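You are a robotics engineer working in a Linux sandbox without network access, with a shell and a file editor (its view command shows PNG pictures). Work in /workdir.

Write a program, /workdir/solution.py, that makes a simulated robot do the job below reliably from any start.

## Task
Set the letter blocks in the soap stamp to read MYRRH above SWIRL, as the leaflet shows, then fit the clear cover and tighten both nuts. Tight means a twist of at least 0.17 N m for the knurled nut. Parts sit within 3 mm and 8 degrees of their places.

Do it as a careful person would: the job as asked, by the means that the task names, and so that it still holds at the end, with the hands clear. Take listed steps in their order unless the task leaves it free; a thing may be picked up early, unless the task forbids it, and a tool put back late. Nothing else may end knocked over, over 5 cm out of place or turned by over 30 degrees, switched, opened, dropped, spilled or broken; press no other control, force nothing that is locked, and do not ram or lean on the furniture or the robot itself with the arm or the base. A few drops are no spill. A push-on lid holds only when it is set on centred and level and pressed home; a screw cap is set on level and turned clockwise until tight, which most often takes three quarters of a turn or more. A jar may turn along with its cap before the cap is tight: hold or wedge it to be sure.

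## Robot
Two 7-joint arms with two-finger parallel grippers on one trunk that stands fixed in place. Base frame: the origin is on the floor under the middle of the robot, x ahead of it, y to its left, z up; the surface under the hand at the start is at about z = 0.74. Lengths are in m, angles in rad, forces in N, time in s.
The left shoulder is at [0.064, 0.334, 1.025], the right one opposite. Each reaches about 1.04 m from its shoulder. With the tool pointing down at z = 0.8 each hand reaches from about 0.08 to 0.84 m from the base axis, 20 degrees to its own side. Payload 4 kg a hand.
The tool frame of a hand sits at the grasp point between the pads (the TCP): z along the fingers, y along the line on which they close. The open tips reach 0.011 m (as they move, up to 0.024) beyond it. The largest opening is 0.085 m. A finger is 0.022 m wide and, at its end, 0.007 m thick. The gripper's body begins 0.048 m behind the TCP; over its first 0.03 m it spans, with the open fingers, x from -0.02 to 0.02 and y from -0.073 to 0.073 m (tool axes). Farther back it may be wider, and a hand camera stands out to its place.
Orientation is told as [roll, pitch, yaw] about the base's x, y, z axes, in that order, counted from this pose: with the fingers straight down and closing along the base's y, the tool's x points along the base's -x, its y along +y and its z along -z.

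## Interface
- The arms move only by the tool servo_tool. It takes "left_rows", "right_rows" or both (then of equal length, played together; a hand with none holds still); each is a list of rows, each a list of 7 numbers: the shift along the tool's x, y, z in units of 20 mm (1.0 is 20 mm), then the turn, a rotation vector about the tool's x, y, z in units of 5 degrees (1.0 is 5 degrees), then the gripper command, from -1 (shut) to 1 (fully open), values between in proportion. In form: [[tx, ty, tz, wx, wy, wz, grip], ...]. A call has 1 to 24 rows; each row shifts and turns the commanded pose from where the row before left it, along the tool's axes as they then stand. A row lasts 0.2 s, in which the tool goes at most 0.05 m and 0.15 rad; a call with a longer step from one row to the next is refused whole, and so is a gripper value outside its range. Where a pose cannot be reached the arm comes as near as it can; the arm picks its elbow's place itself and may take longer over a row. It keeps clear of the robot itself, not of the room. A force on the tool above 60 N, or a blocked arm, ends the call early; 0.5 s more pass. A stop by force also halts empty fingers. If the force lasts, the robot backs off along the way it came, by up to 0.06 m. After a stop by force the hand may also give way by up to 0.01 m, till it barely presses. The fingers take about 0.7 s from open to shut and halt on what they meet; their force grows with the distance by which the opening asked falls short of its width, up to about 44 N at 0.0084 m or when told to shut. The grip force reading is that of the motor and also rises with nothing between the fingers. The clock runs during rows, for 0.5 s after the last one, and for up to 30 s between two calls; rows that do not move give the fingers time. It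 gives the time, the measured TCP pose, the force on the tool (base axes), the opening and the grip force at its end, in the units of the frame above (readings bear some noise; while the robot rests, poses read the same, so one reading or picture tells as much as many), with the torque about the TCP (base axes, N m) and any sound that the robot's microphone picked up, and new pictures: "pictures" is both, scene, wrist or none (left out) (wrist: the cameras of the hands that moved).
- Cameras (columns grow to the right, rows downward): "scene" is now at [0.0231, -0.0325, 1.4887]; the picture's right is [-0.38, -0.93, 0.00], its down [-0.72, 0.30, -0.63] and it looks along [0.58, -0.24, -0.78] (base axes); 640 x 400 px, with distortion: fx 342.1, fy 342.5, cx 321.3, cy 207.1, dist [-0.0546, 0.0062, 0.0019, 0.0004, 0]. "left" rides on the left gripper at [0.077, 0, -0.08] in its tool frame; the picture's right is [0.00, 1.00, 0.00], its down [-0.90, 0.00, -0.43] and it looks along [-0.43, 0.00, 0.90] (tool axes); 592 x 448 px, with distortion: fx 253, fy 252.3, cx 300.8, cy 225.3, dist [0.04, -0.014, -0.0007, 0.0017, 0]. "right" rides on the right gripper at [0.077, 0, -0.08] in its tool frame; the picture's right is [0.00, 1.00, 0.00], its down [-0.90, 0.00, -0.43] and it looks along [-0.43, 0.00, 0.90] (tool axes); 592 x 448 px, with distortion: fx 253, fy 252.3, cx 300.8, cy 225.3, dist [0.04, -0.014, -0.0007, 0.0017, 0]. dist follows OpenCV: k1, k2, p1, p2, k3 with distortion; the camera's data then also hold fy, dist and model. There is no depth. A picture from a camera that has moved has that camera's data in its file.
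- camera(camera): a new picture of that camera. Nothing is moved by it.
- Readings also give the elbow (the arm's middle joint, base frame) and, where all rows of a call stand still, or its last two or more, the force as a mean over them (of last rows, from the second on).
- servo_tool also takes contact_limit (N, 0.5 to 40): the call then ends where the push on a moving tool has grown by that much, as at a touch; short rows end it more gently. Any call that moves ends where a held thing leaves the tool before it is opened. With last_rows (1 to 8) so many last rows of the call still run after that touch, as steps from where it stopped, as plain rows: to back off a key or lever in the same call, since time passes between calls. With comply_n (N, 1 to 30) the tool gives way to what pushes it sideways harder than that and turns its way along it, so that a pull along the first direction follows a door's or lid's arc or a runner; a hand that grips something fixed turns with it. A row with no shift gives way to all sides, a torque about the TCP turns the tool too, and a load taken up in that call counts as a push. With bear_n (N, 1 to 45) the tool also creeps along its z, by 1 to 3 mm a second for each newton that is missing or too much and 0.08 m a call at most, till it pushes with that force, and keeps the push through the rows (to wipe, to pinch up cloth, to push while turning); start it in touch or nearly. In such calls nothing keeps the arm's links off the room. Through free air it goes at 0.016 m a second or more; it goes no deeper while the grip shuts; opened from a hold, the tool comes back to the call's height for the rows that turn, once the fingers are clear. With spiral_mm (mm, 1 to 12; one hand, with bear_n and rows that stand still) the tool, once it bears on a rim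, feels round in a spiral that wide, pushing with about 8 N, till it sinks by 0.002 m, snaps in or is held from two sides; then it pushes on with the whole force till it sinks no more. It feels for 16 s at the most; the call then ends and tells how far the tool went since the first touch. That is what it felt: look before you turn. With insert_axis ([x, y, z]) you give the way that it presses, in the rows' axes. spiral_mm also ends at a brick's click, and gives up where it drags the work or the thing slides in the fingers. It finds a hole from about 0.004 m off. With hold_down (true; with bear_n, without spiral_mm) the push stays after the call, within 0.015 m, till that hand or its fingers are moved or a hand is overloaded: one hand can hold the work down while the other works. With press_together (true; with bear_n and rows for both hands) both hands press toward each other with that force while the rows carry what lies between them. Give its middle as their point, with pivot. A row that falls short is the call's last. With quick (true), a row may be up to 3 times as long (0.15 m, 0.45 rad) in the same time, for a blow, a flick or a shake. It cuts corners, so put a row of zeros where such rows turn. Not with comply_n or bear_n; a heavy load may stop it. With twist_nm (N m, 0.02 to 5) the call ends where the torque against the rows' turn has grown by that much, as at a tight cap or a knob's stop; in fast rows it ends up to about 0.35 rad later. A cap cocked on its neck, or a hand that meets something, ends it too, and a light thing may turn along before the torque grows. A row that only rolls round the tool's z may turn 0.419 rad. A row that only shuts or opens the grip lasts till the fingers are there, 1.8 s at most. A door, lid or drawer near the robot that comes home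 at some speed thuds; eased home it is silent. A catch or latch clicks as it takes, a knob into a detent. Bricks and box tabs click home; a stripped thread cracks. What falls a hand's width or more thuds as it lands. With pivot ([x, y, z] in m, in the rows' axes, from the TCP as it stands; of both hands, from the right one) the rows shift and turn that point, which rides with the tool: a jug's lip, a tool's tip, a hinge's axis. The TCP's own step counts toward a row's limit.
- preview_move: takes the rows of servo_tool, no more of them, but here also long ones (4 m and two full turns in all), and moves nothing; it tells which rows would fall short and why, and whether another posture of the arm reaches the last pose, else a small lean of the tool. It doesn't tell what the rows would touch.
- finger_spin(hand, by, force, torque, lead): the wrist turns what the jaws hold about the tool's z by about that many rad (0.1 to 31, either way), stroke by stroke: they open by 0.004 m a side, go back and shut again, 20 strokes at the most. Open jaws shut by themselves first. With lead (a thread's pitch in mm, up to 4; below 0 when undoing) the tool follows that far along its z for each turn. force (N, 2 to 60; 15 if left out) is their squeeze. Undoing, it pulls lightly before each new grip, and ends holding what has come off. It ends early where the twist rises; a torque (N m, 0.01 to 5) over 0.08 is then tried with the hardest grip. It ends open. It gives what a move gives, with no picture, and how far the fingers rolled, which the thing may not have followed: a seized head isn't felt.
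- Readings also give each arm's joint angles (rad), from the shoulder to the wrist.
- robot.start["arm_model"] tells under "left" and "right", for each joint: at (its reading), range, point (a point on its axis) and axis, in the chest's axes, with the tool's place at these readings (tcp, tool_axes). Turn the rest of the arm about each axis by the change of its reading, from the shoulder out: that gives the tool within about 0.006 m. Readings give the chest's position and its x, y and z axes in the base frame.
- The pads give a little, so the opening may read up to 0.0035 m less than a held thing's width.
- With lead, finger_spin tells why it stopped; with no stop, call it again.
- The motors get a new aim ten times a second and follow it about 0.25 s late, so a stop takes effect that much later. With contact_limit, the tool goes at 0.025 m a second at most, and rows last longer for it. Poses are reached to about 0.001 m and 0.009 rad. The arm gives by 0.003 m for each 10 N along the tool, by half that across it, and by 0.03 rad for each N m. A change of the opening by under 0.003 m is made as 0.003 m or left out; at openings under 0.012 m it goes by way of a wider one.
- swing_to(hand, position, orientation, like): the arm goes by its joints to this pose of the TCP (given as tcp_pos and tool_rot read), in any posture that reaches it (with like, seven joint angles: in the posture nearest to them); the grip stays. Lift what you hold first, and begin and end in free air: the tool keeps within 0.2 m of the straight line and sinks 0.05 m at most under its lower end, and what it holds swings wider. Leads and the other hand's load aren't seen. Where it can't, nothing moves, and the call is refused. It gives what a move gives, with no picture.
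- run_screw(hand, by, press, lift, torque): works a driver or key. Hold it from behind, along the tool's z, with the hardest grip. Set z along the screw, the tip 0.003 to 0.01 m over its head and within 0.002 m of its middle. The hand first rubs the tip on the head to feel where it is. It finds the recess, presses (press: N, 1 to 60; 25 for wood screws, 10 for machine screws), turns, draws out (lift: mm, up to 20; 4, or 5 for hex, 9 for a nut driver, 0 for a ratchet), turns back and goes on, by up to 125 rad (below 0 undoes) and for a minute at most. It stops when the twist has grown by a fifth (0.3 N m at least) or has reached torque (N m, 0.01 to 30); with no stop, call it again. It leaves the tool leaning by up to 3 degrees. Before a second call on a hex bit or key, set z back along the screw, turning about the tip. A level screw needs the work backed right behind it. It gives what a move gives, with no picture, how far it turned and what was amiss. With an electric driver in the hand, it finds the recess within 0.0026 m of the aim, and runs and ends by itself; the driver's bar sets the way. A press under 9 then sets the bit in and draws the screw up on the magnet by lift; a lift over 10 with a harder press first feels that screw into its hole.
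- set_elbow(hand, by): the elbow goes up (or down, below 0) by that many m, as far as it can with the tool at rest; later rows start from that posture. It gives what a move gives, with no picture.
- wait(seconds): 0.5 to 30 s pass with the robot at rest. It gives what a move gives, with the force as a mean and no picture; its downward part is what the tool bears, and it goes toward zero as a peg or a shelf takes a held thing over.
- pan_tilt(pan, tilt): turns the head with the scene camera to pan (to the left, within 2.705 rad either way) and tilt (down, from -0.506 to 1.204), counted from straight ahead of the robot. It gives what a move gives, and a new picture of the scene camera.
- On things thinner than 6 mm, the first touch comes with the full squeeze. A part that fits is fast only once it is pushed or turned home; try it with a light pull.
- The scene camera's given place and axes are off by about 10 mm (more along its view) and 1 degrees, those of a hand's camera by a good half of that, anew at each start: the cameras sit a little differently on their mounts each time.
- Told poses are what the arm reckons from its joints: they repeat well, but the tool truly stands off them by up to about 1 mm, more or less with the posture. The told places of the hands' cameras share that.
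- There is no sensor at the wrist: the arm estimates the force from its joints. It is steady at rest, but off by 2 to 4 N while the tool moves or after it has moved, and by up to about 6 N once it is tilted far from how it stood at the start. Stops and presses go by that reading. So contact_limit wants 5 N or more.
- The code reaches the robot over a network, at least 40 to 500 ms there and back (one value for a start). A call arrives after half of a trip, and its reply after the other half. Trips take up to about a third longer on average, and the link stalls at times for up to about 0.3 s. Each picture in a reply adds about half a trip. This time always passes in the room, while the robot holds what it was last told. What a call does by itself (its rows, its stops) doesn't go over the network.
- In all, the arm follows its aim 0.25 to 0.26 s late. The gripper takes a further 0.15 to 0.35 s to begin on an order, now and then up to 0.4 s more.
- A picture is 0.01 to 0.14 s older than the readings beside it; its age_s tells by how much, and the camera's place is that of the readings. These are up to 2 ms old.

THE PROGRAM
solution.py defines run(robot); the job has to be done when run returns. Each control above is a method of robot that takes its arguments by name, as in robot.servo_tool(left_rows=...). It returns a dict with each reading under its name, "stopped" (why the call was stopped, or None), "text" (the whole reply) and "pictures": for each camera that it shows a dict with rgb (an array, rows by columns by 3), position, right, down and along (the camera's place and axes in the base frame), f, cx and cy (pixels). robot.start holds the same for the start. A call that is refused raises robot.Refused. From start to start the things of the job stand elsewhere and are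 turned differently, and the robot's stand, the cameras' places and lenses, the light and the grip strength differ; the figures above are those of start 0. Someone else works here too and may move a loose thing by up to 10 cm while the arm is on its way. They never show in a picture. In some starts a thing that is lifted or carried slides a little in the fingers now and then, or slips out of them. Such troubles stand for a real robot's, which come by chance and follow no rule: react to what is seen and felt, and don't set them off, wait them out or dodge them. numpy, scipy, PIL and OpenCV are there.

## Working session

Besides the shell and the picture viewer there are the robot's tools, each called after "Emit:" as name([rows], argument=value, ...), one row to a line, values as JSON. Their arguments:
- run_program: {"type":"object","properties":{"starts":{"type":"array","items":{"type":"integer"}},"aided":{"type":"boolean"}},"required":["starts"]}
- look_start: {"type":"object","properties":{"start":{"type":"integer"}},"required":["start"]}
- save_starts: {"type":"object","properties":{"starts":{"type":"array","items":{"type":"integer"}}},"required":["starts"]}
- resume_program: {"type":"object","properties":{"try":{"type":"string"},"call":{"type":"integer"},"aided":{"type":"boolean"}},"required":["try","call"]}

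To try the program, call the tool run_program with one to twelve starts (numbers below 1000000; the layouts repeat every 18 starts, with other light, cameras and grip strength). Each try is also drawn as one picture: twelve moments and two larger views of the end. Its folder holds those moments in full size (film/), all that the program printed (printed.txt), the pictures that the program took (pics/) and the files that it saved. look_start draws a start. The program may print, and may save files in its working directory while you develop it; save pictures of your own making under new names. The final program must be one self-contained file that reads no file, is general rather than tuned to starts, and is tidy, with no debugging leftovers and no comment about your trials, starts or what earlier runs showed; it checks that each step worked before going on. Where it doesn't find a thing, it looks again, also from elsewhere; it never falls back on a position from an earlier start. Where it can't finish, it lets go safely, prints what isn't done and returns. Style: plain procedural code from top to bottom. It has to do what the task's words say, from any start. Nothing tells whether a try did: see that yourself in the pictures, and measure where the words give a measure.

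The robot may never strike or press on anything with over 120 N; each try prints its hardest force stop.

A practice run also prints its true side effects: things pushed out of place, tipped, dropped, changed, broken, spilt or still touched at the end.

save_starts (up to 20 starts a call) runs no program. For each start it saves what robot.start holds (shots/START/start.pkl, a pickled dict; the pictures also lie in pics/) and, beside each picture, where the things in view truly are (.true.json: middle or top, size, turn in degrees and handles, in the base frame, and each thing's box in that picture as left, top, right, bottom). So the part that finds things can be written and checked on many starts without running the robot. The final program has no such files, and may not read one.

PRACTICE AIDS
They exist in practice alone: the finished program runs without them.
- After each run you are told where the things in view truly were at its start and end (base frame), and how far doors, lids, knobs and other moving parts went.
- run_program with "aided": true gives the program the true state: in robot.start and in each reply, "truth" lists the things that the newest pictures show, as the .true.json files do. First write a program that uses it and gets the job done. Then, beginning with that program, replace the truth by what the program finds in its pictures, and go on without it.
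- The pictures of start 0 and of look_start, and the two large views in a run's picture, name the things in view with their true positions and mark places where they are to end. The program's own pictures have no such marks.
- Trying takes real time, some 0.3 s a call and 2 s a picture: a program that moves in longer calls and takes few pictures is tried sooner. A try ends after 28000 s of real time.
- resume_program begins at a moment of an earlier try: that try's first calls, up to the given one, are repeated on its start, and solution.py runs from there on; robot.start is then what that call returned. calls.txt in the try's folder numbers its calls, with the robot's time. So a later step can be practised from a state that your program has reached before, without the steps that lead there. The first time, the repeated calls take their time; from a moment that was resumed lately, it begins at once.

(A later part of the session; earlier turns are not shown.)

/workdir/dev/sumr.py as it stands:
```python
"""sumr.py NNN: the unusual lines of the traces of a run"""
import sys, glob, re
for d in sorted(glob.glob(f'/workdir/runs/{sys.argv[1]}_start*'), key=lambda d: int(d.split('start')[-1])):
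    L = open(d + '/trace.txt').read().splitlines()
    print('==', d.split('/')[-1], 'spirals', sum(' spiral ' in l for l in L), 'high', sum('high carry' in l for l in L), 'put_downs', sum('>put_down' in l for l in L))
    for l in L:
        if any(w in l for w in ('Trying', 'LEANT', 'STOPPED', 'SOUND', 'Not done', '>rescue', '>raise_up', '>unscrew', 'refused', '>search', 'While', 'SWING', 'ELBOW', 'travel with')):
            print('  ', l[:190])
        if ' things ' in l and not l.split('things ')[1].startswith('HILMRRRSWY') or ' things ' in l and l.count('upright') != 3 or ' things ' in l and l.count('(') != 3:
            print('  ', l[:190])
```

Emit:
run_program(starts=[82,126,128,130,131,133,134,135,138,139,141,143])

```text
start 82: the program ran to its end; ended at 1432 s after 548 calls; force stops 0; side effects: none; picture: runs/054_start82/film.png
truly, at the start (base frame, m): stamp body middle [0.668, -0.225, 0.768], turned -85.0 degrees; letter m block middle [0.661, 0.082, 0.754], turned -22.0 degrees; letter y block middle [0.573, -0.256, 0.754], turned 165.0 degrees; letter r block middle [0.84, -0.174, 0.754], turned -127.0 degrees; letter r block middle [0.553, -0.171, 0.754], turned 179.0 degrees; letter h block middle [0.529, 0.062, 0.754], turned -170.0 degrees; letter s block middle [0.602, -0.425, 0.754], turned 49.0 degrees; letter w block middle [0.545, -0.462, 0.754], turned 46.0 degrees; letter i block middle [0.655, -0.337, 0.754], turned -153.0 degrees; letter r block middle [0.718, -0.593, 0.754], turned 27.0 degrees; letter l block middle [0.773, -0.081, 0.754], turned -64.0 degrees; stamp cover middle [0.763, -0.25, 0.755], turned -87.0 degrees; knurled nut middle [0.476, -0.057, 0.748], turned 168.0 degrees; knurled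 nut middle [0.847, -0.096, 0.748], turned -94.0 degrees; letter u block middle [0.66, -0.432, 0.759], turned -90.0 degrees; letter holder middle [0.688, -0.455, 0.748], turned -90.0 degrees
truly, at the end (base frame, m): stamp body middle [0.386, -0.22, 0.768], turned -90.0 degrees; letter m block middle [0.404, -0.187, 0.76], turned -90.0 degrees; letter y block middle [0.404, -0.204, 0.76], turned -90.0 degrees; letter r block middle [0.404, -0.236, 0.76], turned -90.0 degrees; letter r block middle [0.404, -0.22, 0.76], turned -90.0 degrees; letter h block middle [0.404, -0.253, 0.76], turned -90.0 degrees; letter s block middle [0.368, -0.187, 0.76], turned -90.0 degrees; letter w block middle [0.368, -0.204, 0.76], turned -90.0 degrees; letter i block middle [0.368, -0.22, 0.76], turned -90.0 degrees; letter r block middle [0.368, -0.236, 0.76], turned -90.0 degrees; letter l block middle [0.368, -0.253, 0.76], turned -90.0 degrees; stamp cover middle [0.386, -0.219, 0.79], turned -90.0 degrees; knurled nut middle [0.386, -0.162, 0.791], turned 79.0 degrees; knurled nut middle [0.386, -0.278, 0.791], turned 42.0 degrees; fresh bar of swirled soap middle [0.12, -0.646, 0.966], turned 180.0 degrees; spacer ring middle [0.596, 0.22, 0.745], turned -90.0 degrees
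119 Trying again to set M in socket 1: the part slipped out of the fingers.
209 Trying again to set Y in socket 2: the part slipped out of the fingers.
335 Trying again to set R in socket 3: the part slipped out of the fingers.
399 Trying again to set R in socket 4: the fingers did not close on the part as they should.
453 Trying again to set R in socket 4: the part slipped out of the fingers.
505 Trying again to set H in socket 5: the part slipped out of the fingers.
770 Trying again to tighten nut 1: the part slipped out of the fingers.
1156 Trying again to tighten nut 2: the part slipped out of the fingers.
1424 Done: the stamp reads MYRRH above SWIRL, the cover is on and both nuts are tight.

start 126: the program ran to its end; ended at 1208 s after 384 calls; force stops 0; side effects: none; picture: runs/054_start126/film.png
truly, at the start (base frame, m): stamp body middle [0.488, -0.262, 0.768], turned -21.0 degrees; letter m block middle [0.68, -0.195, 0.754], turned 168.0 degrees; letter y block middle [0.734, -0.374, 0.754], turned 18.0 degrees; letter r block middle [0.744, -0.456, 0.754], turned 25.0 degrees; letter r block middle [0.701, -0.648, 0.754], turned 122.0 degrees; letter h block middle [0.417, -0.171, 0.754], turned -96.0 degrees; letter s block middle [0.355, -0.43, 0.754], turned -54.0 degrees; letter w block middle [0.708, -0.564, 0.754], turned 44.0 degrees; letter i block middle [0.688, -0.151, 0.754], turned -100.0 degrees; letter r block middle [0.485, -0.545, 0.754], turned -85.0 degrees; letter l block middle [0.722, -0.199, 0.754], turned -143.0 degrees; stamp cover middle [0.618, -0.302, 0.755], turned -91.0 degrees; knurled nut middle [0.737, -0.125, 0.748], turned 18.0 degrees; knurled nut middle [0.476, -0.355, 0.748], turned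 -34.0 degrees; letter n block middle [0.56, -0.118, 0.759], turned -90.0 degrees; letter o block middle [0.56, -0.164, 0.759], turned -90.0 degrees
truly, at the end (base frame, m): stamp body middle [0.384, -0.219, 0.768], turned 90.0 degrees; letter m block middle [0.402, -0.186, 0.76], turned -90.0 degrees; letter y block middle [0.402, -0.203, 0.76], turned -90.0 degrees; letter r block middle [0.402, -0.236, 0.76], turned -90.0 degrees; letter r block middle [0.366, -0.236, 0.76], turned -90.0 degrees; letter h block middle [0.402, -0.252, 0.76], turned -90.0 degrees; letter s block middle [0.366, -0.187, 0.76], turned -90.0 degrees; letter w block middle [0.366, -0.203, 0.76], turned -90.0 degrees; letter i block middle [0.366, -0.219, 0.76], turned -90.0 degrees; letter r block middle [0.402, -0.219, 0.76], turned -90.0 degrees; letter l block middle [0.366, -0.252, 0.76], turned -90.0 degrees; stamp cover middle [0.384, -0.219, 0.79], turned 90.0 degrees; knurled nut middle [0.384, -0.277, 0.791], turned 71.0 degrees; knurled nut middle [0.384, -0.161, 0.791], turned 177.0 degrees; letter t block middle [0.56, -0.436, 0.759], turned -90.0 degrees; letter u block middle [0.56, -0.482, 0.759], turned -90.0 degrees
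137 Trying again to set Y in socket 2: the part slipped out of the fingers.
303 Trying again to set R in socket 4: the fingers did not close on the part as they should.
630 Trying again to tighten nut 1: the part slipped out of the fingers.
1201 Done: the stamp reads MYRRH above SWIRL, the cover is on and both nuts are tight.

start 128: the program ran to its end; ended at 1647 s after 493 calls; force stops 0; side effects: none; picture: runs/054_start128/film.png
truly, at the start (base frame, m): stamp body middle [0.408, -0.416, 0.768], turned 101.0 degrees; letter m block middle [0.507, -0.271, 0.754], turned 74.0 degrees; letter y block middle [0.54, -0.456, 0.754], turned 168.0 degrees; letter r block middle [0.717, -0.46, 0.754], turned -17.0 degrees; letter r block middle [0.512, -0.593, 0.754], turned 25.0 degrees; letter h block middle [0.708, -0.172, 0.754], turned -88.0 degrees; letter s block middle [0.5, -0.461, 0.754], turned 107.0 degrees; letter w block middle [0.776, -0.658, 0.754], turned 142.0 degrees; letter i block middle [0.719, -0.416, 0.754], turned -19.0 degrees; letter r block middle [0.438, -0.255, 0.754], turned 39.0 degrees; letter l block middle [0.541, -0.374, 0.754], turned -9.0 degrees; stamp cover middle [0.633, -0.381, 0.755], turned 91.0 degrees; knurled nut middle [0.492, -0.333, 0.748], turned 4.0 degrees; knurled nut middle [0.408, -0.65, 0.748], turned -88.0 degrees; letter u block middle [0.56, -0.582, 0.759], turned -90.0 degrees; letter t block middle [0.56, -0.536, 0.759], turned -90.0 degrees
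truly, at the end (base frame, m): stamp body middle [0.385, -0.22, 0.768], turned 90.0 degrees; letter m block middle [0.403, -0.188, 0.76], turned -90.0 degrees; letter y block middle [0.403, -0.204, 0.76], turned -90.0 degrees; letter r block middle [0.367, -0.237, 0.76], turned -90.0 degrees; letter r block middle [0.403, -0.237, 0.76], turned -90.0 degrees; letter h block middle [0.403, -0.253, 0.76], turned -90.0 degrees; letter s block middle [0.366, -0.187, 0.76], turned -90.0 degrees; letter w block middle [0.366, -0.204, 0.76], turned -90.0 degrees; letter i block middle [0.366, -0.22, 0.76], turned -90.0 degrees; letter r block middle [0.402, -0.22, 0.76], turned -90.0 degrees; letter l block middle [0.366, -0.253, 0.76], turned -90.0 degrees; stamp cover middle [0.385, -0.219, 0.79], turned 89.0 degrees; knurled nut middle [0.385, -0.162, 0.791], turned 4.0 degrees; knurled nut middle [0.384, -0.278, 0.791], turned 94.0 degrees; dish slat middle [0.508, 0.42, 0.744], turned -87.0 degrees; letter t block middle [0.56, -0.536, 0.759], turned -90.0 degrees
137 Trying again to set Y in socket 2: the part slipped out of the fingers.
287 Trying again to set R in socket 3: the part slipped out of the fingers.
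485 Trying again to set W in socket 7: the part slipped out of the fingers.
648 Trying again to set L in socket 10: the part slipped out of the fingers.
821 Trying again to fit the cover: the part slipped out of the fingers.
875 Trying again to fit the cover: the cover did not go over the studs.
1641 Done: the stamp reads MYRRH above SWIRL, the cover is on and both nuts are tight.

start 130: the program ran to its end; ended at 1729 s after 577 calls; force stops 0; side effects: none; picture: runs/054_start130/film.png
truly, at the start (base frame, m): stamp body middle [0.538, -0.408, 0.768], turned -90.0 degrees; letter m block middle [0.421, -0.211, 0.754], turned -12.0 degrees; letter y block middle [0.456, -0.539, 0.754], turned -124.0 degrees; letter r block middle [0.405, -0.727, 0.754], turned -15.0 degrees; letter r block middle [0.454, -0.432, 0.754], turned -84.0 degrees; letter h block middle [0.697, -0.243, 0.754], turned -39.0 degrees; letter s block middle [0.532, -0.719, 0.749], turned -57.0 degrees; letter w block middle [0.672, -0.638, 0.754], turned -43.0 degrees; letter i block middle [0.471, -0.111, 0.754], turned -46.0 degrees; letter r block middle [0.724, -0.668, 0.754], turned -72.0 degrees; letter l block middle [0.431, -0.322, 0.754], turned -95.0 degrees; stamp cover middle [0.646, -0.403, 0.755], turned -92.0 degrees; knurled nut middle [0.634, -0.054, 0.748], turned -70.0 degrees; knurled nut middle [0.689, -0.709, 0.748], turned -101.0 degrees; letter u block middle [0.548, -0.578, 0.759], turned -93.0 degrees; letter t block middle [0.551, -0.532, 0.759], turned -93.0 degrees
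truly, at the end (base frame, m): stamp body middle [0.386, -0.219, 0.768], turned -90.0 degrees; letter m block middle [0.404, -0.186, 0.76], turned -90.0 degrees; letter y block middle [0.404, -0.203, 0.76], turned -90.0 degrees; letter r block middle [0.367, -0.236, 0.76], turned -90.0 degrees; letter r block middle [0.403, -0.22, 0.76], turned -90.0 degrees; letter h block middle [0.404, -0.252, 0.76], turned -90.0 degrees; letter s block middle [0.368, -0.187, 0.76], turned -90.0 degrees; letter w block middle [0.367, -0.203, 0.76], turned -90.0 degrees; letter i block middle [0.368, -0.219, 0.76], turned -90.0 degrees; letter r block middle [0.404, -0.236, 0.76], turned -90.0 degrees; letter l block middle [0.368, -0.252, 0.76], turned -90.0 degrees; stamp cover middle [0.386, -0.218, 0.79], turned -90.0 degrees; knurled nut middle [0.386, -0.161, 0.791], turned -98.0 degrees; knurled nut middle [0.386, -0.277, 0.791], turned 167.0 degrees; dish slat middle [0.508, 0.42, 0.744], turned -88.0 degrees; letter t block middle [0.551, -0.532, 0.759], turned -93.0 degrees
207 Trying again to set M in socket 1: the part slipped out of the fingers.
349 Trying again to set Y in socket 2: the fingers did not close on the part as they should.
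416 Trying again to set R in socket 3: the part slipped out of the fingers.
681 Trying again to set S in socket 6: the part slipped out of the fingers.
786 Trying again to set I in socket 8: the part slipped out of the fingers.
973 Trying again to set L in socket 10: the part slipped out of the fingers.
1105 Trying again to tighten nut 1: the part slipped out of the fingers.
1721 Done: the stamp reads MYRRH above SWIRL, the cover is on and both nuts are tight.

start 131: the program ran to its end; ended at 1596 s after 597 calls; force stops 0; side effects: none; picture: runs/054_start131/film.png
truly, at the start (base frame, m): stamp body middle [0.617, -0.432, 0.768], turned -21.0 degrees; letter m block middle [0.5, -0.124, 0.754], turned 118.0 degrees; letter y block middle [0.478, -0.671, 0.754], turned 57.0 degrees; letter r block middle [0.782, -0.546, 0.754], turned -7.0 degrees; letter r block middle [0.751, -0.375, 0.754], turned -14.0 degrees; letter h block middle [0.726, -0.268, 0.754], turned -163.0 degrees; letter s block middle [0.565, -0.749, 0.754], turned 135.0 degrees; letter w block middle [0.703, -0.755, 0.754], turned 6.0 degrees; letter i block middle [0.768, -0.284, 0.754], turned 131.0 degrees; letter r block middle [0.445, -0.362, 0.754], turned -34.0 degrees; letter l block middle [0.609, -0.041, 0.754], turned 79.0 degrees; stamp cover middle [0.426, -0.221, 0.755], turned -25.0 degrees; knurled nut middle [0.555, -0.035, 0.748], turned -35.0 degrees; knurled nut middle [0.451, -0.552, 0.748], turned -102.0 degrees; letter u block middle [0.61, -0.582, 0.759], turned -90.0 degrees; letter t block middle [0.61, -0.536, 0.759], turned -90.0 degrees
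truly, at the end (base frame, m): stamp body middle [0.386, -0.22, 0.768], turned 90.0 degrees; letter m block middle [0.404, -0.187, 0.76], turned -90.0 degrees; letter y block middle [0.404, -0.203, 0.76], turned -89.0 degrees; letter r block middle [0.368, -0.236, 0.76], turned -90.0 degrees; letter r block middle [0.404, -0.22, 0.76], turned -90.0 degrees; letter h block middle [0.404, -0.253, 0.76], turned -90.0 degrees; letter s block middle [0.368, -0.187, 0.76], turned -90.0 degrees; letter w block middle [0.368, -0.203, 0.76], turned -90.0 degrees; letter i block middle [0.368, -0.22, 0.76], turned -90.0 degrees; letter r block middle [0.404, -0.236, 0.76], turned -90.0 degrees; letter l block middle [0.368, -0.253, 0.76], turned -90.0 degrees; stamp cover middle [0.386, -0.219, 0.79], turned 90.0 degrees; knurled nut middle [0.386, -0.162, 0.791], turned -168.0 degrees; knurled nut middle [0.387, -0.278, 0.791], turned 24.0 degrees; dish slat middle [0.558, 0.42, 0.744], turned -88.0 degrees; letter t block middle [0.61, -0.536, 0.759], turned -90.0 degrees
98 Trying again to set M in socket 1: the part slipped out of the fingers.
243 Trying again to set H in socket 5: the part slipped out of the fingers.
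424 Trying again to set I in socket 8: the part slipped out of the fingers.
466 Trying again to set R in socket 9: the part slipped out of the fingers.
636 Trying again to set L in socket 10: the part slipped out of the fingers.
693 Trying again to fit the cover: the part slipped out of the fingers.
772 Trying again to tighten nut 1: the part slipped out of the fingers.
907 Trying again to tighten nut 1: the part slipped out of the fingers.
940 Trying again to tighten nut 1: the fingers did not close on the part as they should.
1315 Trying again to tighten nut 2: the part slipped out of the fingers.
1588 Done: the stamp reads MYRRH above SWIRL, the cover is on and both nuts are tight.

start 133: the program ran to its end; ended at 1412 s after 492 calls; force stops 0; side effects: none; picture: runs/054_start133/film.png
truly, at the start (base frame, m): stamp body middle [0.538, -0.41, 0.768], turned -93.0 degrees; letter m block middle [0.412, -0.401, 0.754], turned 171.0 degrees; letter y block middle [0.364, -0.527, 0.754], turned 115.0 degrees; letter r block middle [0.684, -0.531, 0.754], turned 165.0 degrees; letter r block middle [0.621, -0.726, 0.754], turned 71.0 degrees; letter h block middle [0.541, -0.064, 0.754], turned -36.0 degrees; letter s block middle [0.447, -0.364, 0.754], turned -31.0 degrees; letter w block middle [0.618, -0.482, 0.754], turned 144.0 degrees; letter i block middle [0.407, -0.36, 0.754], turned 49.0 degrees; letter r block middle [0.627, -0.372, 0.754], turned -164.0 degrees; letter l block middle [0.477, -0.242, 0.754], turned -172.0 degrees; stamp cover middle [0.703, -0.296, 0.755], turned 76.0 degrees; knurled nut middle [0.792, -0.148, 0.748], turned 61.0 degrees; knurled nut middle [0.353, -0.589, 0.748], turned -28.0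 degrees; letter u block middle [0.56, -0.582, 0.759], turned -90.0 degrees; letter t block middle [0.56, -0.536, 0.759], turned -90.0 degrees
truly, at the end (base frame, m): stamp body middle [0.385, -0.219, 0.768], turned -90.0 degrees; letter m block middle [0.403, -0.187, 0.76], turned -90.0 degrees; letter y block middle [0.403, -0.203, 0.76], turned -91.0 degrees; letter r block middle [0.403, -0.236, 0.76], turned -90.0 degrees; letter r block middle [0.367, -0.236, 0.76], turned -90.0 degrees; letter h block middle [0.403, -0.252, 0.76], turned -90.0 degrees; letter s block middle [0.367, -0.187, 0.76], turned -90.0 degrees; letter w block middle [0.367, -0.203, 0.76], turned -90.0 degrees; letter i block middle [0.367, -0.22, 0.76], turned -90.0 degrees; letter r block middle [0.403, -0.219, 0.76], turned -90.0 degrees; letter l block middle [0.367, -0.252, 0.76], turned -90.0 degrees; stamp cover middle [0.385, -0.219, 0.79], turned 90.0 degrees; knurled nut middle [0.385, -0.277, 0.791], turned -96.0 degrees; knurled nut middle [0.385, -0.161, 0.791], turned -31.0 degrees; dish slat middle [0.508, 0.42, 0.744], turned -88.0 degrees; dowelled rail middle [0.578, 0.22, 0.799], turned -90.0 degrees
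139 Trying again to set Y in socket 2: the part slipped out of the fingers.
170 Trying again to set Y in socket 2: the part slipped out of the fingers.
456 Trying again to set W in socket 7: the part slipped out of the fingers.
509 Trying again to set I in socket 8: the part slipped out of the fingers.
592 Trying again to set R in socket 9: the part slipped out of the fingers.
753 Trying again to fit the cover: the part slipped out of the fingers.
1403 Done: the stamp reads MYRRH above SWIRL, the cover is on and both nuts are tight.

start 134: the program ran to its end; ended at 1384 s after 438 calls; force stops 0; side effects: none; picture: runs/054_start134/film.png
truly, at the start (base frame, m): stamp body middle [0.599, -0.263, 0.768], turned -95.0 degrees; letter m block middle [0.752, -0.098, 0.754], turned 63.0 degrees; letter y block middle [0.413, -0.401, 0.754], turned -148.0 degrees; letter r block middle [0.751, -0.469, 0.754], turned -76.0 degrees; letter r block middle [0.518, -0.375, 0.754], turned -79.0 degrees; letter h block middle [0.739, -0.422, 0.754], turned -157.0 degrees; letter s block middle [0.482, -0.503, 0.754], turned -69.0 degrees; letter w block middle [0.439, -0.551, 0.754], turned 148.0 degrees; letter i block middle [0.78, -0.273, 0.754], turned -31.0 degrees; letter r block middle [0.719, -0.523, 0.754], turned 36.0 degrees; letter l block middle [0.499, -0.007, 0.754], turned 5.0 degrees; stamp cover middle [0.706, -0.268, 0.755], turned -98.0 degrees; knurled nut middle [0.778, -0.224, 0.748], turned -108.0 degrees; knurled nut middle [0.492, -0.248, 0.748], turned -33.0 degrees; letter u block middle [0.61, -0.432, 0.759], turned -90.0 degrees; letter holder middle [0.638, -0.455, 0.748], turned -90.0 degrees
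truly, at the end (base frame, m): stamp body middle [0.387, -0.219, 0.768], turned -90.0 degrees; letter m block middle [0.405, -0.186, 0.76], turned -90.0 degrees; letter y block middle [0.405, -0.203, 0.76], turned -90.0 degrees; letter r block middle [0.405, -0.236, 0.76], turned -90.0 degrees; letter r block middle [0.405, -0.219, 0.76], turned -90.0 degrees; letter h block middle [0.404, -0.252, 0.76], turned -90.0 degrees; letter s block middle [0.369, -0.186, 0.76], turned -90.0 degrees; letter w block middle [0.369, -0.203, 0.76], turned -90.0 degrees; letter i block middle [0.369, -0.219, 0.76], turned -90.0 degrees; letter r block middle [0.369, -0.236, 0.76], turned -90.0 degrees; letter l block middle [0.369, -0.252, 0.76], turned -90.0 degrees; stamp cover middle [0.387, -0.219, 0.79], turned -90.0 degrees; knurled nut middle [0.387, -0.277, 0.791], turned 97.0 degrees; knurled nut middle [0.387, -0.161, 0.791], turned -39.0 degrees; spacer ring middle [0.546, 0.22, 0.745], turned -90.0 degrees; spacer ring middle [0.541, 0.163, 0.745], turned -90.0 degrees
164 Trying again to set Y in socket 2: the part slipped out of the fingers.
483 Trying again to set I in socket 8: the part slipped out of the fingers.
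1080 Trying again to tighten nut 2: the part slipped out of the fingers.
1375 Done: the stamp reads MYRRH above SWIRL, the cover is on and both nuts are tight.

start 135: the program ran to its end; ended at 1431 s after 478 calls; force stops 0; side effects: none; picture: runs/054_start135/film.png
truly, at the start (base frame, m): stamp body middle [0.368, -0.115, 0.768], turned -113.0 degrees; letter m block middle [0.6, -0.271, 0.754], turned 94.0 degrees; letter y block middle [0.566, -0.627, 0.754], turned 127.0 degrees; letter r block middle [0.65, -0.197, 0.754], turned 169.0 degrees; letter r block middle [0.545, -0.185, 0.754], turned 163.0 degrees; letter h block middle [0.427, 0.026, 0.754], turned 77.0 degrees; letter s block middle [0.555, -0.312, 0.754], turned -68.0 degrees; letter w block middle [0.707, -0.521, 0.754], turned 127.0 degrees; letter i block middle [0.673, -0.277, 0.754], turned -32.0 degrees; letter r block middle [0.389, -0.582, 0.754], turned 105.0 degrees; letter l block middle [0.477, -0.061, 0.754], turned -67.0 degrees; stamp cover middle [0.391, -0.411, 0.755], turned -105.0 degrees; knurled nut middle [0.587, -0.221, 0.748], turned 117.0 degrees; knurled nut middle [0.469, -0.22, 0.748], turned -69.0 degrees; letter u block middle [0.56, -0.432, 0.759], turned -90.0 degrees; letter holder middle [0.588, -0.455, 0.748], turned -90.0 degrees
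truly, at the end (base frame, m): stamp body middle [0.385, -0.22, 0.768], turned -90.0 degrees; letter m block middle [0.403, -0.187, 0.76], turned -90.0 degrees; letter y block middle [0.403, -0.203, 0.76], turned -90.0 degrees; letter r block middle [0.403, -0.236, 0.76], turned -90.0 degrees; letter r block middle [0.403, -0.22, 0.76], turned -90.0 degrees; letter h block middle [0.403, -0.252, 0.76], turned -90.0 degrees; letter s block middle [0.367, -0.187, 0.76], turned -90.0 degrees; letter w block middle [0.367, -0.203, 0.76], turned -91.0 degrees; letter i block middle [0.367, -0.22, 0.76], turned -90.0 degrees; letter r block middle [0.367, -0.237, 0.76], turned -90.0 degrees; letter l block middle [0.367, -0.253, 0.76], turned -90.0 degrees; stamp cover middle [0.385, -0.221, 0.79], turned -90.0 degrees; knurled nut middle [0.385, -0.278, 0.791], turned -133.0 degrees; knurled nut middle [0.385, -0.162, 0.791], turned -47.0 degrees; spacer ring middle [0.496, 0.22, 0.745], turned -90.0 degrees; letter u block middle [0.56, -0.432, 0.759], turned -90.0 degrees
101 Trying again to set M in socket 1: the part slipped out of the fingers.
163 Trying again to set Y in socket 2: the part slipped out of the fingers.
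214 Trying again to set R in socket 3: the fingers did not close on the part as they should.
248 Trying again to set R in socket 3: the part slipped out of the fingers.
472 Trying again to set I in socket 8: the part slipped out of the fingers.
585 Trying again to set I in socket 8: the part slipped out of the fingers.
678 Trying again to set L in socket 10: the part slipped out of the fingers.
739 Trying again to fit the cover: the part slipped out of the fingers.
828 Trying again to tighten nut 1: the part slipped out of the fingers.
1150 Trying again to tighten nut 2: the part slipped out of the fingers.
1423 Done: the stamp reads MYRRH above SWIRL, the cover is on and both nuts are tight.

start 138: the program ran to its end; ended at 1218 s after 415 calls; force stops 0; side effects: none; picture: runs/054_start138/film.png
truly, at the start (base frame, m): stamp body middle [0.437, -0.246, 0.768], turned 141.0 degrees; letter m block middle [0.46, -0.078, 0.754], turned 164.0 degrees; letter y block middle [0.591, -0.595, 0.754], turned 87.0 degrees; letter r block middle [0.609, -0.167, 0.754], turned 164.0 degrees; letter r block middle [0.571, -0.637, 0.754], turned -77.0 degrees; letter h block middle [0.521, 0.076, 0.754], turned -120.0 degrees; letter s block middle [0.464, -0.543, 0.754], turned 67.0 degrees; letter w block middle [0.488, -0.348, 0.754], turned -166.0 degrees; letter i block middle [0.682, -0.173, 0.754], turned 156.0 degrees; letter r block middle [0.666, -0.463, 0.754], turned 66.0 degrees; letter l block middle [0.513, -0.093, 0.754], turned 15.0 degrees; stamp cover middle [0.64, -0.26, 0.755], turned 18.0 degrees; knurled nut middle [0.691, -0.116, 0.748], turned 64.0 degrees; knurled nut middle [0.713, -0.447, 0.748], turned -63.0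 degrees; letter u block middle [0.56, -0.432, 0.759], turned -90.0 degrees; letter n block middle [0.56, -0.068, 0.759], turned -90.0 degrees
truly, at the end (base frame, m): stamp body middle [0.384, -0.22, 0.768], turned -90.0 degrees; letter m block middle [0.403, -0.187, 0.76], turned -90.0 degrees; letter y block middle [0.403, -0.204, 0.76], turned -90.0 degrees; letter r block middle [0.402, -0.22, 0.76], turned -90.0 degrees; letter r block middle [0.367, -0.237, 0.76], turned -90.0 degrees; letter h block middle [0.402, -0.253, 0.76], turned -90.0 degrees; letter s block middle [0.367, -0.187, 0.76], turned -90.0 degrees; letter w block middle [0.367, -0.203, 0.76], turned -90.0 degrees; letter i block middle [0.366, -0.22, 0.76], turned -90.0 degrees; letter r block middle [0.402, -0.237, 0.76], turned -90.0 degrees; letter l block middle [0.367, -0.253, 0.76], turned -90.0 degrees; stamp cover middle [0.385, -0.22, 0.79], turned 90.0 degrees; knurled nut middle [0.385, -0.162, 0.791], turned 17.0 degrees; knurled nut middle [0.384, -0.278, 0.791], turned 124.0 degrees; spacer ring middle [0.496, 0.22, 0.745], turned -90.0 degrees; letter u block middle [0.56, -0.432, 0.759], turned -90.0 degrees
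106 Trying again to set M in socket 1: the part slipped out of the fingers.
200 Trying again to set R in socket 3: the fingers did not close on the part as they should.
331 Trying again to set S in socket 6: the part slipped out of the fingers.
461 Trying again to set R in socket 9: the part slipped out of the fingers.
515 Trying again to set L in socket 10: the part slipped out of the fingers.
625 Trying again to tighten nut 1: the part slipped out of the fingers.
939 Trying again to tighten nut 2: the part slipped out of the fingers.
1210 Done: the stamp reads MYRRH above SWIRL, the cover is on and both nuts are tight.

start 139: the program ran to its end; ended at 1639 s after 510 calls; force stops 0; side effects: none; picture: runs/054_start139/film.png
truly, at the start (base frame, m): stamp body middle [0.435, -0.223, 0.768], turned -132.0 degrees; letter m block middle [0.747, -0.009, 0.754], turned -26.0 degrees; letter y block middle [0.461, -0.47, 0.754], turned 32.0 degrees; letter r block middle [0.494, -0.345, 0.754], turned 176.0 degrees; letter r block middle [0.721, -0.457, 0.754], turned -68.0 degrees; letter h block middle [0.791, -0.002, 0.754], turned -150.0 degrees; letter s block middle [0.635, -0.587, 0.754], turned -60.0 degrees; letter w block middle [0.494, -0.533, 0.754], turned -146.0 degrees; letter i block middle [0.537, -0.287, 0.754], turned 15.0 degrees; letter r block middle [0.496, -0.062, 0.754], turned -61.0 degrees; letter l block middle [0.708, -0.033, 0.754], turned -131.0 degrees; stamp cover middle [0.637, -0.245, 0.755], turned 47.0 degrees; knurled nut middle [0.421, -0.059, 0.748], turned 130.0 degrees; knurled nut middle [0.692, -0.371, 0.748], turned 115.0 degrees; letter u block middle [0.56, -0.432, 0.759], turned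 -90.0 degrees; letter n block middle [0.56, -0.068, 0.759], turned -90.0 degrees
truly, at the end (base frame, m): stamp body middle [0.385, -0.22, 0.768], turned -90.0 degrees; letter m block middle [0.403, -0.188, 0.76], turned -90.0 degrees; letter y block middle [0.403, -0.204, 0.76], turned -90.0 degrees; letter r block middle [0.403, -0.22, 0.76], turned -90.0 degrees; letter r block middle [0.367, -0.237, 0.76], turned -90.0 degrees; letter h block middle [0.403, -0.253, 0.76], turned -90.0 degrees; letter s block middle [0.368, -0.188, 0.76], turned -90.0 degrees; letter w block middle [0.368, -0.204, 0.76], turned -90.0 degrees; letter i block middle [0.368, -0.22, 0.76], turned -90.0 degrees; letter r block middle [0.403, -0.237, 0.76], turned -90.0 degrees; letter l block middle [0.367, -0.253, 0.76], turned -90.0 degrees; stamp cover middle [0.385, -0.22, 0.79], turned 90.0 degrees; knurled nut middle [0.385, -0.162, 0.791], turned 108.0 degrees; knurled nut middle [0.385, -0.278, 0.791], turned -84.0 degrees; spacer ring middle [0.496, 0.22, 0.745], turned -90.0 degrees; letter u block middle [0.56, -0.432, 0.759], turned -90.0 degrees
155 Trying again to set M in socket 1: the part slipped out of the fingers.
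226 Trying again to set M in socket 1: the fingers did not close on the part as they should.
401 Trying again to set Y in socket 2: the part slipped out of the fingers.
490 Trying again to set R in socket 4: the part slipped out of the fingers.
625 Trying again to set S in socket 6: the part slipped out of the fingers.
695 Trying again to set W in socket 7: the part slipped out of the fingers.
1049 Trying again to tighten nut 1: the part slipped out of the fingers.
1630 Done: the stamp reads MYRRH above SWIRL, the cover is on and both nuts are tight.

start 141: the program ran to its end; ended at 1247 s after 410 calls; force stops 0; side effects: none; picture: runs/054_start141/film.png
truly, at the start (base frame, m): stamp body middle [0.542, -0.356, 0.768], turned -90.0 degrees; letter m block middle [0.669, -0.123, 0.754], turned 48.0 degrees; letter y block middle [0.711, -0.476, 0.754], turned 41.0 degrees; letter r block middle [0.68, -0.523, 0.754], turned 160.0 degrees; letter r block middle [0.387, -0.523, 0.754], turned 113.0 degrees; letter h block middle [0.724, -0.257, 0.754], turned -167.0 degrees; letter s block middle [0.592, -0.716, 0.754], turned 133.0 degrees; letter w block middle [0.447, -0.271, 0.754], turned -153.0 degrees; letter i block middle [0.406, -0.252, 0.754], turned -141.0 degrees; letter r block middle [0.409, -0.307, 0.754], turned -176.0 degrees; letter l block middle [0.505, -0.204, 0.754], turned -22.0 degrees; stamp cover middle [0.65, -0.325, 0.755], turned -85.0 degrees; knurled nut middle [0.432, -0.177, 0.748], turned 157.0 degrees; knurled nut middle [0.432, -0.541, 0.748], turned -165.0 degrees; letter t block middle [0.56, -0.486, 0.759], turned -90.0 degrees; letter u block middle [0.56, -0.532, 0.759], turned -90.0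 degrees
truly, at the end (base frame, m): stamp body middle [0.385, -0.221, 0.768], turned -90.0 degrees; letter m block middle [0.403, -0.188, 0.76], turned -90.0 degrees; letter y block middle [0.403, -0.205, 0.76], turned -90.0 degrees; letter r block middle [0.403, -0.238, 0.76], turned -90.0 degrees; letter r block middle [0.367, -0.238, 0.76], turned -90.0 degrees; letter h block middle [0.403, -0.254, 0.76], turned -90.0 degrees; letter s block middle [0.367, -0.188, 0.76], turned -90.0 degrees; letter w block middle [0.367, -0.205, 0.76], turned -90.0 degrees; letter i block middle [0.367, -0.221, 0.76], turned -90.0 degrees; letter r block middle [0.403, -0.221, 0.76], turned -91.0 degrees; letter l block middle [0.367, -0.254, 0.76], turned -90.0 degrees; stamp cover middle [0.386, -0.221, 0.79], turned -90.0 degrees; knurled nut middle [0.385, -0.163, 0.791], turned 115.0 degrees; knurled nut middle [0.385, -0.279, 0.791], turned 15.0 degrees; letter t block middle [0.56, -0.486, 0.759], turned -90.0 degrees; dowelled rail middle [0.578, 0.27, 0.799], turned -90.0 degrees
130 Trying again to set Y in socket 2: the part slipped out of the fingers.
275 Trying again to set R in socket 3: the part slipped out of the fingers.
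614 Trying again to fit the cover: the part slipped out of the fingers.
1239 Done: the stamp reads MYRRH above SWIRL, the cover is on and both nuts are tight.

start 143: the program ran to its end; ended at 1410 s after 516 calls; force stops 0; side effects: none; picture: runs/054_start143/film.png
truly, at the start (base frame, m): stamp body middle [0.549, -0.294, 0.768], turned -99.0 degrees; letter m block middle [0.474, -0.075, 0.754], turned -93.0 degrees; letter y block middle [0.728, -0.659, 0.754], turned -99.0 degrees; letter r block middle [0.423, -0.316, 0.754], turned 114.0 degrees; letter r block middle [0.461, -0.641, 0.754], turned 8.0 degrees; letter h block middle [0.448, -0.235, 0.754], turned 157.0 degrees; letter s block middle [0.368, -0.459, 0.754], turned 6.0 degrees; letter w block middle [0.471, -0.346, 0.754], turned -80.0 degrees; letter i block middle [0.727, -0.418, 0.754], turned -175.0 degrees; letter r block middle [0.414, -0.176, 0.754], turned 22.0 degrees; letter l block middle [0.436, 0.023, 0.754], turned 92.0 degrees; stamp cover middle [0.69, -0.3, 0.755], turned -112.0 degrees; knurled nut middle [0.357, -0.139, 0.748], turned 80.0 degrees; knurled nut middle [0.466, -0.439, 0.748], turned -171.0 degrees; letter u block middle [0.56, -0.482, 0.759], turned -90.0 degrees; letter t block middle [0.56, -0.436, 0.759], turned -90.0 degrees
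truly, at the end (base frame, m): stamp body middle [0.385, -0.22, 0.768], turned -90.0 degrees; letter m block middle [0.403, -0.188, 0.76], turned -90.0 degrees; letter y block middle [0.403, -0.204, 0.76], turned -90.0 degrees; letter r block middle [0.403, -0.221, 0.76], turned -90.0 degrees; letter r block middle [0.367, -0.237, 0.76], turned -90.0 degrees; letter h block middle [0.403, -0.254, 0.76], turned -90.0 degrees; letter s block middle [0.367, -0.188, 0.76], turned -90.0 degrees; letter w block middle [0.367, -0.204, 0.76], turned -90.0 degrees; letter i block middle [0.367, -0.22, 0.76], turned -90.0 degrees; letter r block middle [0.403, -0.237, 0.76], turned -90.0 degrees; letter l block middle [0.367, -0.253, 0.76], turned -90.0 degrees; stamp cover middle [0.385, -0.22, 0.79], turned -90.0 degrees; knurled nut middle [0.385, -0.162, 0.791], turned 47.0 degrees; knurled nut middle [0.385, -0.278, 0.791], turned 8.0 degrees; letter t block middle [0.56, -0.436, 0.759], turned -90.0 degrees; letter u block middle [0.56, -0.482, 0.759], turned -90.0 degrees
97 Trying again to set M in socket 1: the part slipped out of the fingers.
203 Trying again to set R in socket 3: the part slipped out of the fingers.
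277 Trying again to set H in socket 5: the part slipped out of the fingers.
431 Trying again to set S in socket 6: the part slipped out of the fingers.
483 Trying again to set S in socket 6: the fingers did not close on the part as they should.
587 Trying again to set W in socket 7: the part slipped out of the fingers.
1402 Done: the stamp reads MYRRH above SWIRL, the cover is on and both nuts are tight.
```

```bash
cd /workdir && python3 dev/sumr.py 054 | grep -v "Trying again\|>raise_up\|travel with\|SOUND\|find_stamp\|held thing left" | cut -c1-200 | head -60; awk '$1>815 && $1<900' runs/054_start128/trace.txt | cut -c1-170
```

```text
== 054_start82 spirals 0 high 0 put_downs 12
     130.2 >rescue ('block', array([ 0.647, -0.196,  0.863]))
== 054_start126 spirals 0 high 1 put_downs 4
== 054_start128 spirals 2 high 2 put_downs 8
== 054_start130 spirals 1 high 0 put_downs 12
      81.6 things HILMRRRWY AENOTU [('nut', 'upright'), ('cover', 'upright'), ('nut', 'upright'), ('block', 'face')]
== 054_start131 spirals 1 high 3 put_downs 11
     400.2 >rescue ('block', array([ 0.769, -0.283,  0.768]))
     785.3 >rescue ('nut', array([ 0.45 , -0.2  ,  0.828]))
     820.1 swing refused: it found no way there; nothing moved
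     822.5 swing refused: it found no way there; nothing moved
== 054_start133 spirals 2 high 0 put_downs 9
     180.5 >rescue ('block', array([ 0.493, -0.403,  0.845]))
== 054_start134 spirals 2 high 0 put_downs 9
== 054_start135 spirals 1 high 0 put_downs 4
== 054_start138 spirals 1 high 0 put_downs 3
     216.1 >rescue ('block', array([ 0.609, -0.167,  0.768]))
== 054_start139 spirals 4 high 0 put_downs 9
== 054_start141 spirals 1 high 0 put_downs 6
     285.6 >rescue ('block', array([ 0.514, -0.358,  0.841]))
== 054_start143 spirals 1 high 0 put_downs 10
     598.7 >rescue ('block', array([ 0.488, -0.308,  0.837]))
  816.4 FORCED DROP cover [ 0.579 -0.38   0.791] rel [ -5. 173.   2.]
  820.8 Trying again to fit the cover: the part slipped out of the fingers.
  827.5 nut [ 0.4937 -0.3325  0.756 ] upright 0 [1.05, 0.69, 0.67, 0.7]
  827.5 >search ('find_stamp', array([ 0.409, -0.417,  0.758]))
  831.3 nut [ 0.493  -0.3331  0.756 ] upright 0 [1.09, 0.71, 0.73, 0.65]
  831.3 >fit_cover 
  834.3 refit 1.0 [0.0001 0.    ]
  834.3 check 0 ('M', 0.95, array([-0.2,  0.4,  0. ]))
  834.3 check 1 ('Y', 0.96, array([0.3, 0.3, 0. ]))
  834.3 check 2 ('R', 0.96, array([-0.4,  0.1,  0. ]))
  834.3 check 3 ('R', 0.95, array([-0.3,  0.2,  0. ]))
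  834.3 check 4 ('H', 0.96, array([ 0.4, -0.2,  0. ]))
  834.3 check 5 ('S', 0.95, array([0. , 0.1, 0. ]))
  834.3 check 6 ('W', 0.94, array([0.1, 0.3, 0. ]))
  834.3 check 7 ('I', 0.96, array([0.2, 0.3, 0. ]))
  834.3 check 8 ('R', 0.95, array([0.2, 0.3, 0. ]))
  834.3 check 9 ('L', 0.96, array([0.3, 0.2, 0. ]))
  834.3 >take cover  upright [ 0.5676 -0.382   0.746 ] -85 s0.91 turn 3.14 lean 0.00 room 0.045
  852.5 carried 14 0 [-0.2  0.3 -0.3] 0.005 [-0.   0.4  0.3  2.1 -0.2  0.6 -0.9]
  852.5 refit 0.95 [0.0005 0.003 ]
  854.3 above [-0.  -0.5 -1.1]
  857.4 down [-0.4 -0.1 11.9] [-1.0, -1.8, 1.0]
  874.8 spiral [-1.5  3.9  9.2]
  874.8 Trying again to fit the cover: the cover did not go over the studs.
  874.8 >put_down cover
  878.2 carried 7 13 [ 1.5 -0.2 -3.4] 0.013 [-0.3  0.4  0.2  2.2 -0.1  0.6 -0.4]
  878.2 high carry
```

```bash
cd /workdir && awk '$1>765 && $1<1000' runs/054_start131/trace.txt | grep -v " nut \[" | cut -c1-170 | head -50
```

```text
  772.2 Trying again to tighten nut 1: the part slipped out of the fingers.
  777.9 >search ('find_stamp', array([ 0.385, -0.22 ,  0.758]))
  785.3 >tighten_nut 
  785.3 >rescue ('nut', array([ 0.45 , -0.2  ,  0.828]))
  788.7 >raise_up nut  rim [ 0.4345 -0.1638  0.7523] 141 s0.90
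  791.1 >take nut  rim [ 0.4343 -0.1647  0.7523] 144 s0.94 turn 3.14 lean 0.80 room 0.005
  806.9 >put_down nut
  811.1 carried 11 21 [0.6 0.5 0.4] 0.005 [ 0.   0.7  0.3  2.2 -1.4  1.   2.9]
  813.7 carried 1 20 [0.  0.2 0.8] 0.002 [ 0.2  0.7  0.5  2.3 -1.6  1.1  2.9]
  816.4 carried 1 19 [ 0.5 -0.   0.1] 0.005 [ 0.4  0.8  0.8  2.4 -1.7  1.3  2.9]
  819.1 carried 1 18 [0.5 0.1 0.5] 0.002 [ 0.6  0.9  1.   2.5 -1.8  1.5  2.8]
  819.1 high carry
  820.1 swing refused: it found no way there; nothing moved
  821.5 carried 1 23 [0.2 0.4 0. ] 0.003 [ 0.6  1.   1.1  2.5 -1.8  1.5  2.8]
  821.5 high carry
  822.5 swing refused: it found no way there; nothing moved
  824.0 carried 1 8 [0.8 0.3 0.2] 0.002 [ 0.6  1.   1.1  2.5 -1.8  1.5  2.8]
  824.0 high carry
  853.9 >raise_up nut  rim [ 0.5068 -0.1992  0.7523] 87 s0.93
  856.0 >take nut  rim [ 0.5067 -0.1992  0.7523] 87 s0.93 turn 0.00 lean 0.87 room 0.019
  872.2 >put_down nut
  875.8 carried 13 2 [0.1 0.2 0.7] 0.004 [-0.3  0.8 -0.5  1.9 -0.2  0.5 -1.4]
  879.0 carried 1 1 [ 0.2 -0.1  0. ] 0.005 [-0.3  0.8 -0.3  1.9 -0.7  0.6 -0.9]
  881.8 carried 1 0 [-0.  -0.2  0.4] 0.003 [-0.2  0.9 -0.   1.9 -1.   0.8 -0.6]
  892.6 >move_stamp (0, 'body  upright [ 0.3855 -0.2198  0.758 ] 90 s1.00')
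  892.6 >take nut  upright [ 0.5057 -0.1794  0.756 ] 0 s1.08 turn 3.67 lean 0.00 room 0.047
  902.2 STOPPED stopped in row 23 (right hand): the held thing left the tool; the commanded pose is now the measured one [0.4355, -0.3067, 0.8174]
  907.3 Trying again to tighten nut 1: the part slipped out of the fingers.
  913.7 >search ('find_stamp', array([ 0.386, -0.22 ,  0.758]))
  921.0 >tighten_nut 
  921.0 >raise_up nut  cone [ 0.4495 -0.2441  0.7527] -87 s0.99
  927.6 >take nut  cone [ 0.4492 -0.2433  0.7527] -93 s1.00 turn 4.71 lean 0.00 room 0.013
  940.1 Trying again to tighten nut 1: the fingers did not close on the part as they should.
  944.7 >search ('find_stamp', array([ 0.385, -0.22 ,  0.758]))
  951.6 >tighten_nut 
  951.6 >raise_up nut  rim [ 0.4467 -0.2465  0.7523] -96 s0.98
  957.8 >take nut  rim [ 0.4457 -0.2457  0.7523] -93 s0.94 turn 4.71 lean 0.00 room 0.010
  970.4 >put_down nut
  973.0 carried 7 0 [0.4 0.  0.8] 0.003 [ 0.3  0.7  0.1  1.9 -0.1  0.6  0.4]
  979.8 >raise_up nut  rim [ 0.4866 -0.2396  0.7523] -59 s0.96
  981.7 >take nut  rim [ 0.4865 -0.2398  0.7523] -59 s0.96 turn 0.00 lean 0.87 room 0.017
  997.4 >put_down nut
```

```bash
cd /workdir && python3 dev/final.py && cp solution.py dev/clean_055.py && python3 -m pyflakes solution.py 2>&1 | head; grep -n "log(\|pickle\|open(\|truth\|#" solution.py | cut -c1-170
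```

```text
2033 lines
python3.13: No module named pyflakes
24:# The stamp body: origin in the middle of its top face, x along the lines of text.
32:# A letter block: origin in the middle of its lettered top, x along the line of text.
36:# The letters on the blocks, spares included, each as one stroke of a pen (millimetres).
57:# The cover: origin in the middle of the plate's top face, x along its length.
61:# A nut: origin in the middle of its top face.
66:# The ways in which a fallen part can rest: how far its top leans toward x, and its turn about its own axis (degrees).
72:# The leaflets lean back at the far side of the table. The shelves keep behind and to the right of this corner.
93:# ---------------------------------------------------------------- geometry
175:# ---------------------------------------------------------------- the arms
357:    # The errors: the camera's shift and turn on its mount, and by how much the arm's heights read too high.
367:# ---------------------------------------------------------------- pictures
483:            "darkness": -np.log(view["rgb"].mean(2) + 0.15)}
514:# ---------------------------------------------------------------- fitting outlines to edges
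567:# ---------------------------------------------------------------- the stamp body
629:# ---------------------------------------------------------------- matching shapes
698:# ---------------------------------------------------------------- the leaflets
750:# ---------------------------------------------------------------- finding the body, and the camera by it
816:# ---------------------------------------------------------------- finding blocks, nuts and the cover
1067:# ---------------------------------------------------------------- keeping track of the table
1247:# ---------------------------------------------------------------- moving about
1329:# ---------------------------------------------------------------- carrying
1376:    # The tool turns the way round that its joints allow, on the part of the way that is far from the leaflets.
1387:    # Low things may have been overlooked while blocks are still about, and to the left of the work area.
1426:# ---------------------------------------------------------------- taking things and putting them down
1643:# ---------------------------------------------------------------- getting hold of parts, fallen ones too
1760:# ---------------------------------------------------------------- the blocks and the cover
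1818:    # A block that was lost over its socket may have dropped right into it.
1858:# ---------------------------------------------------------------- the nuts
1974:# ---------------------------------------------------------------- the job
```

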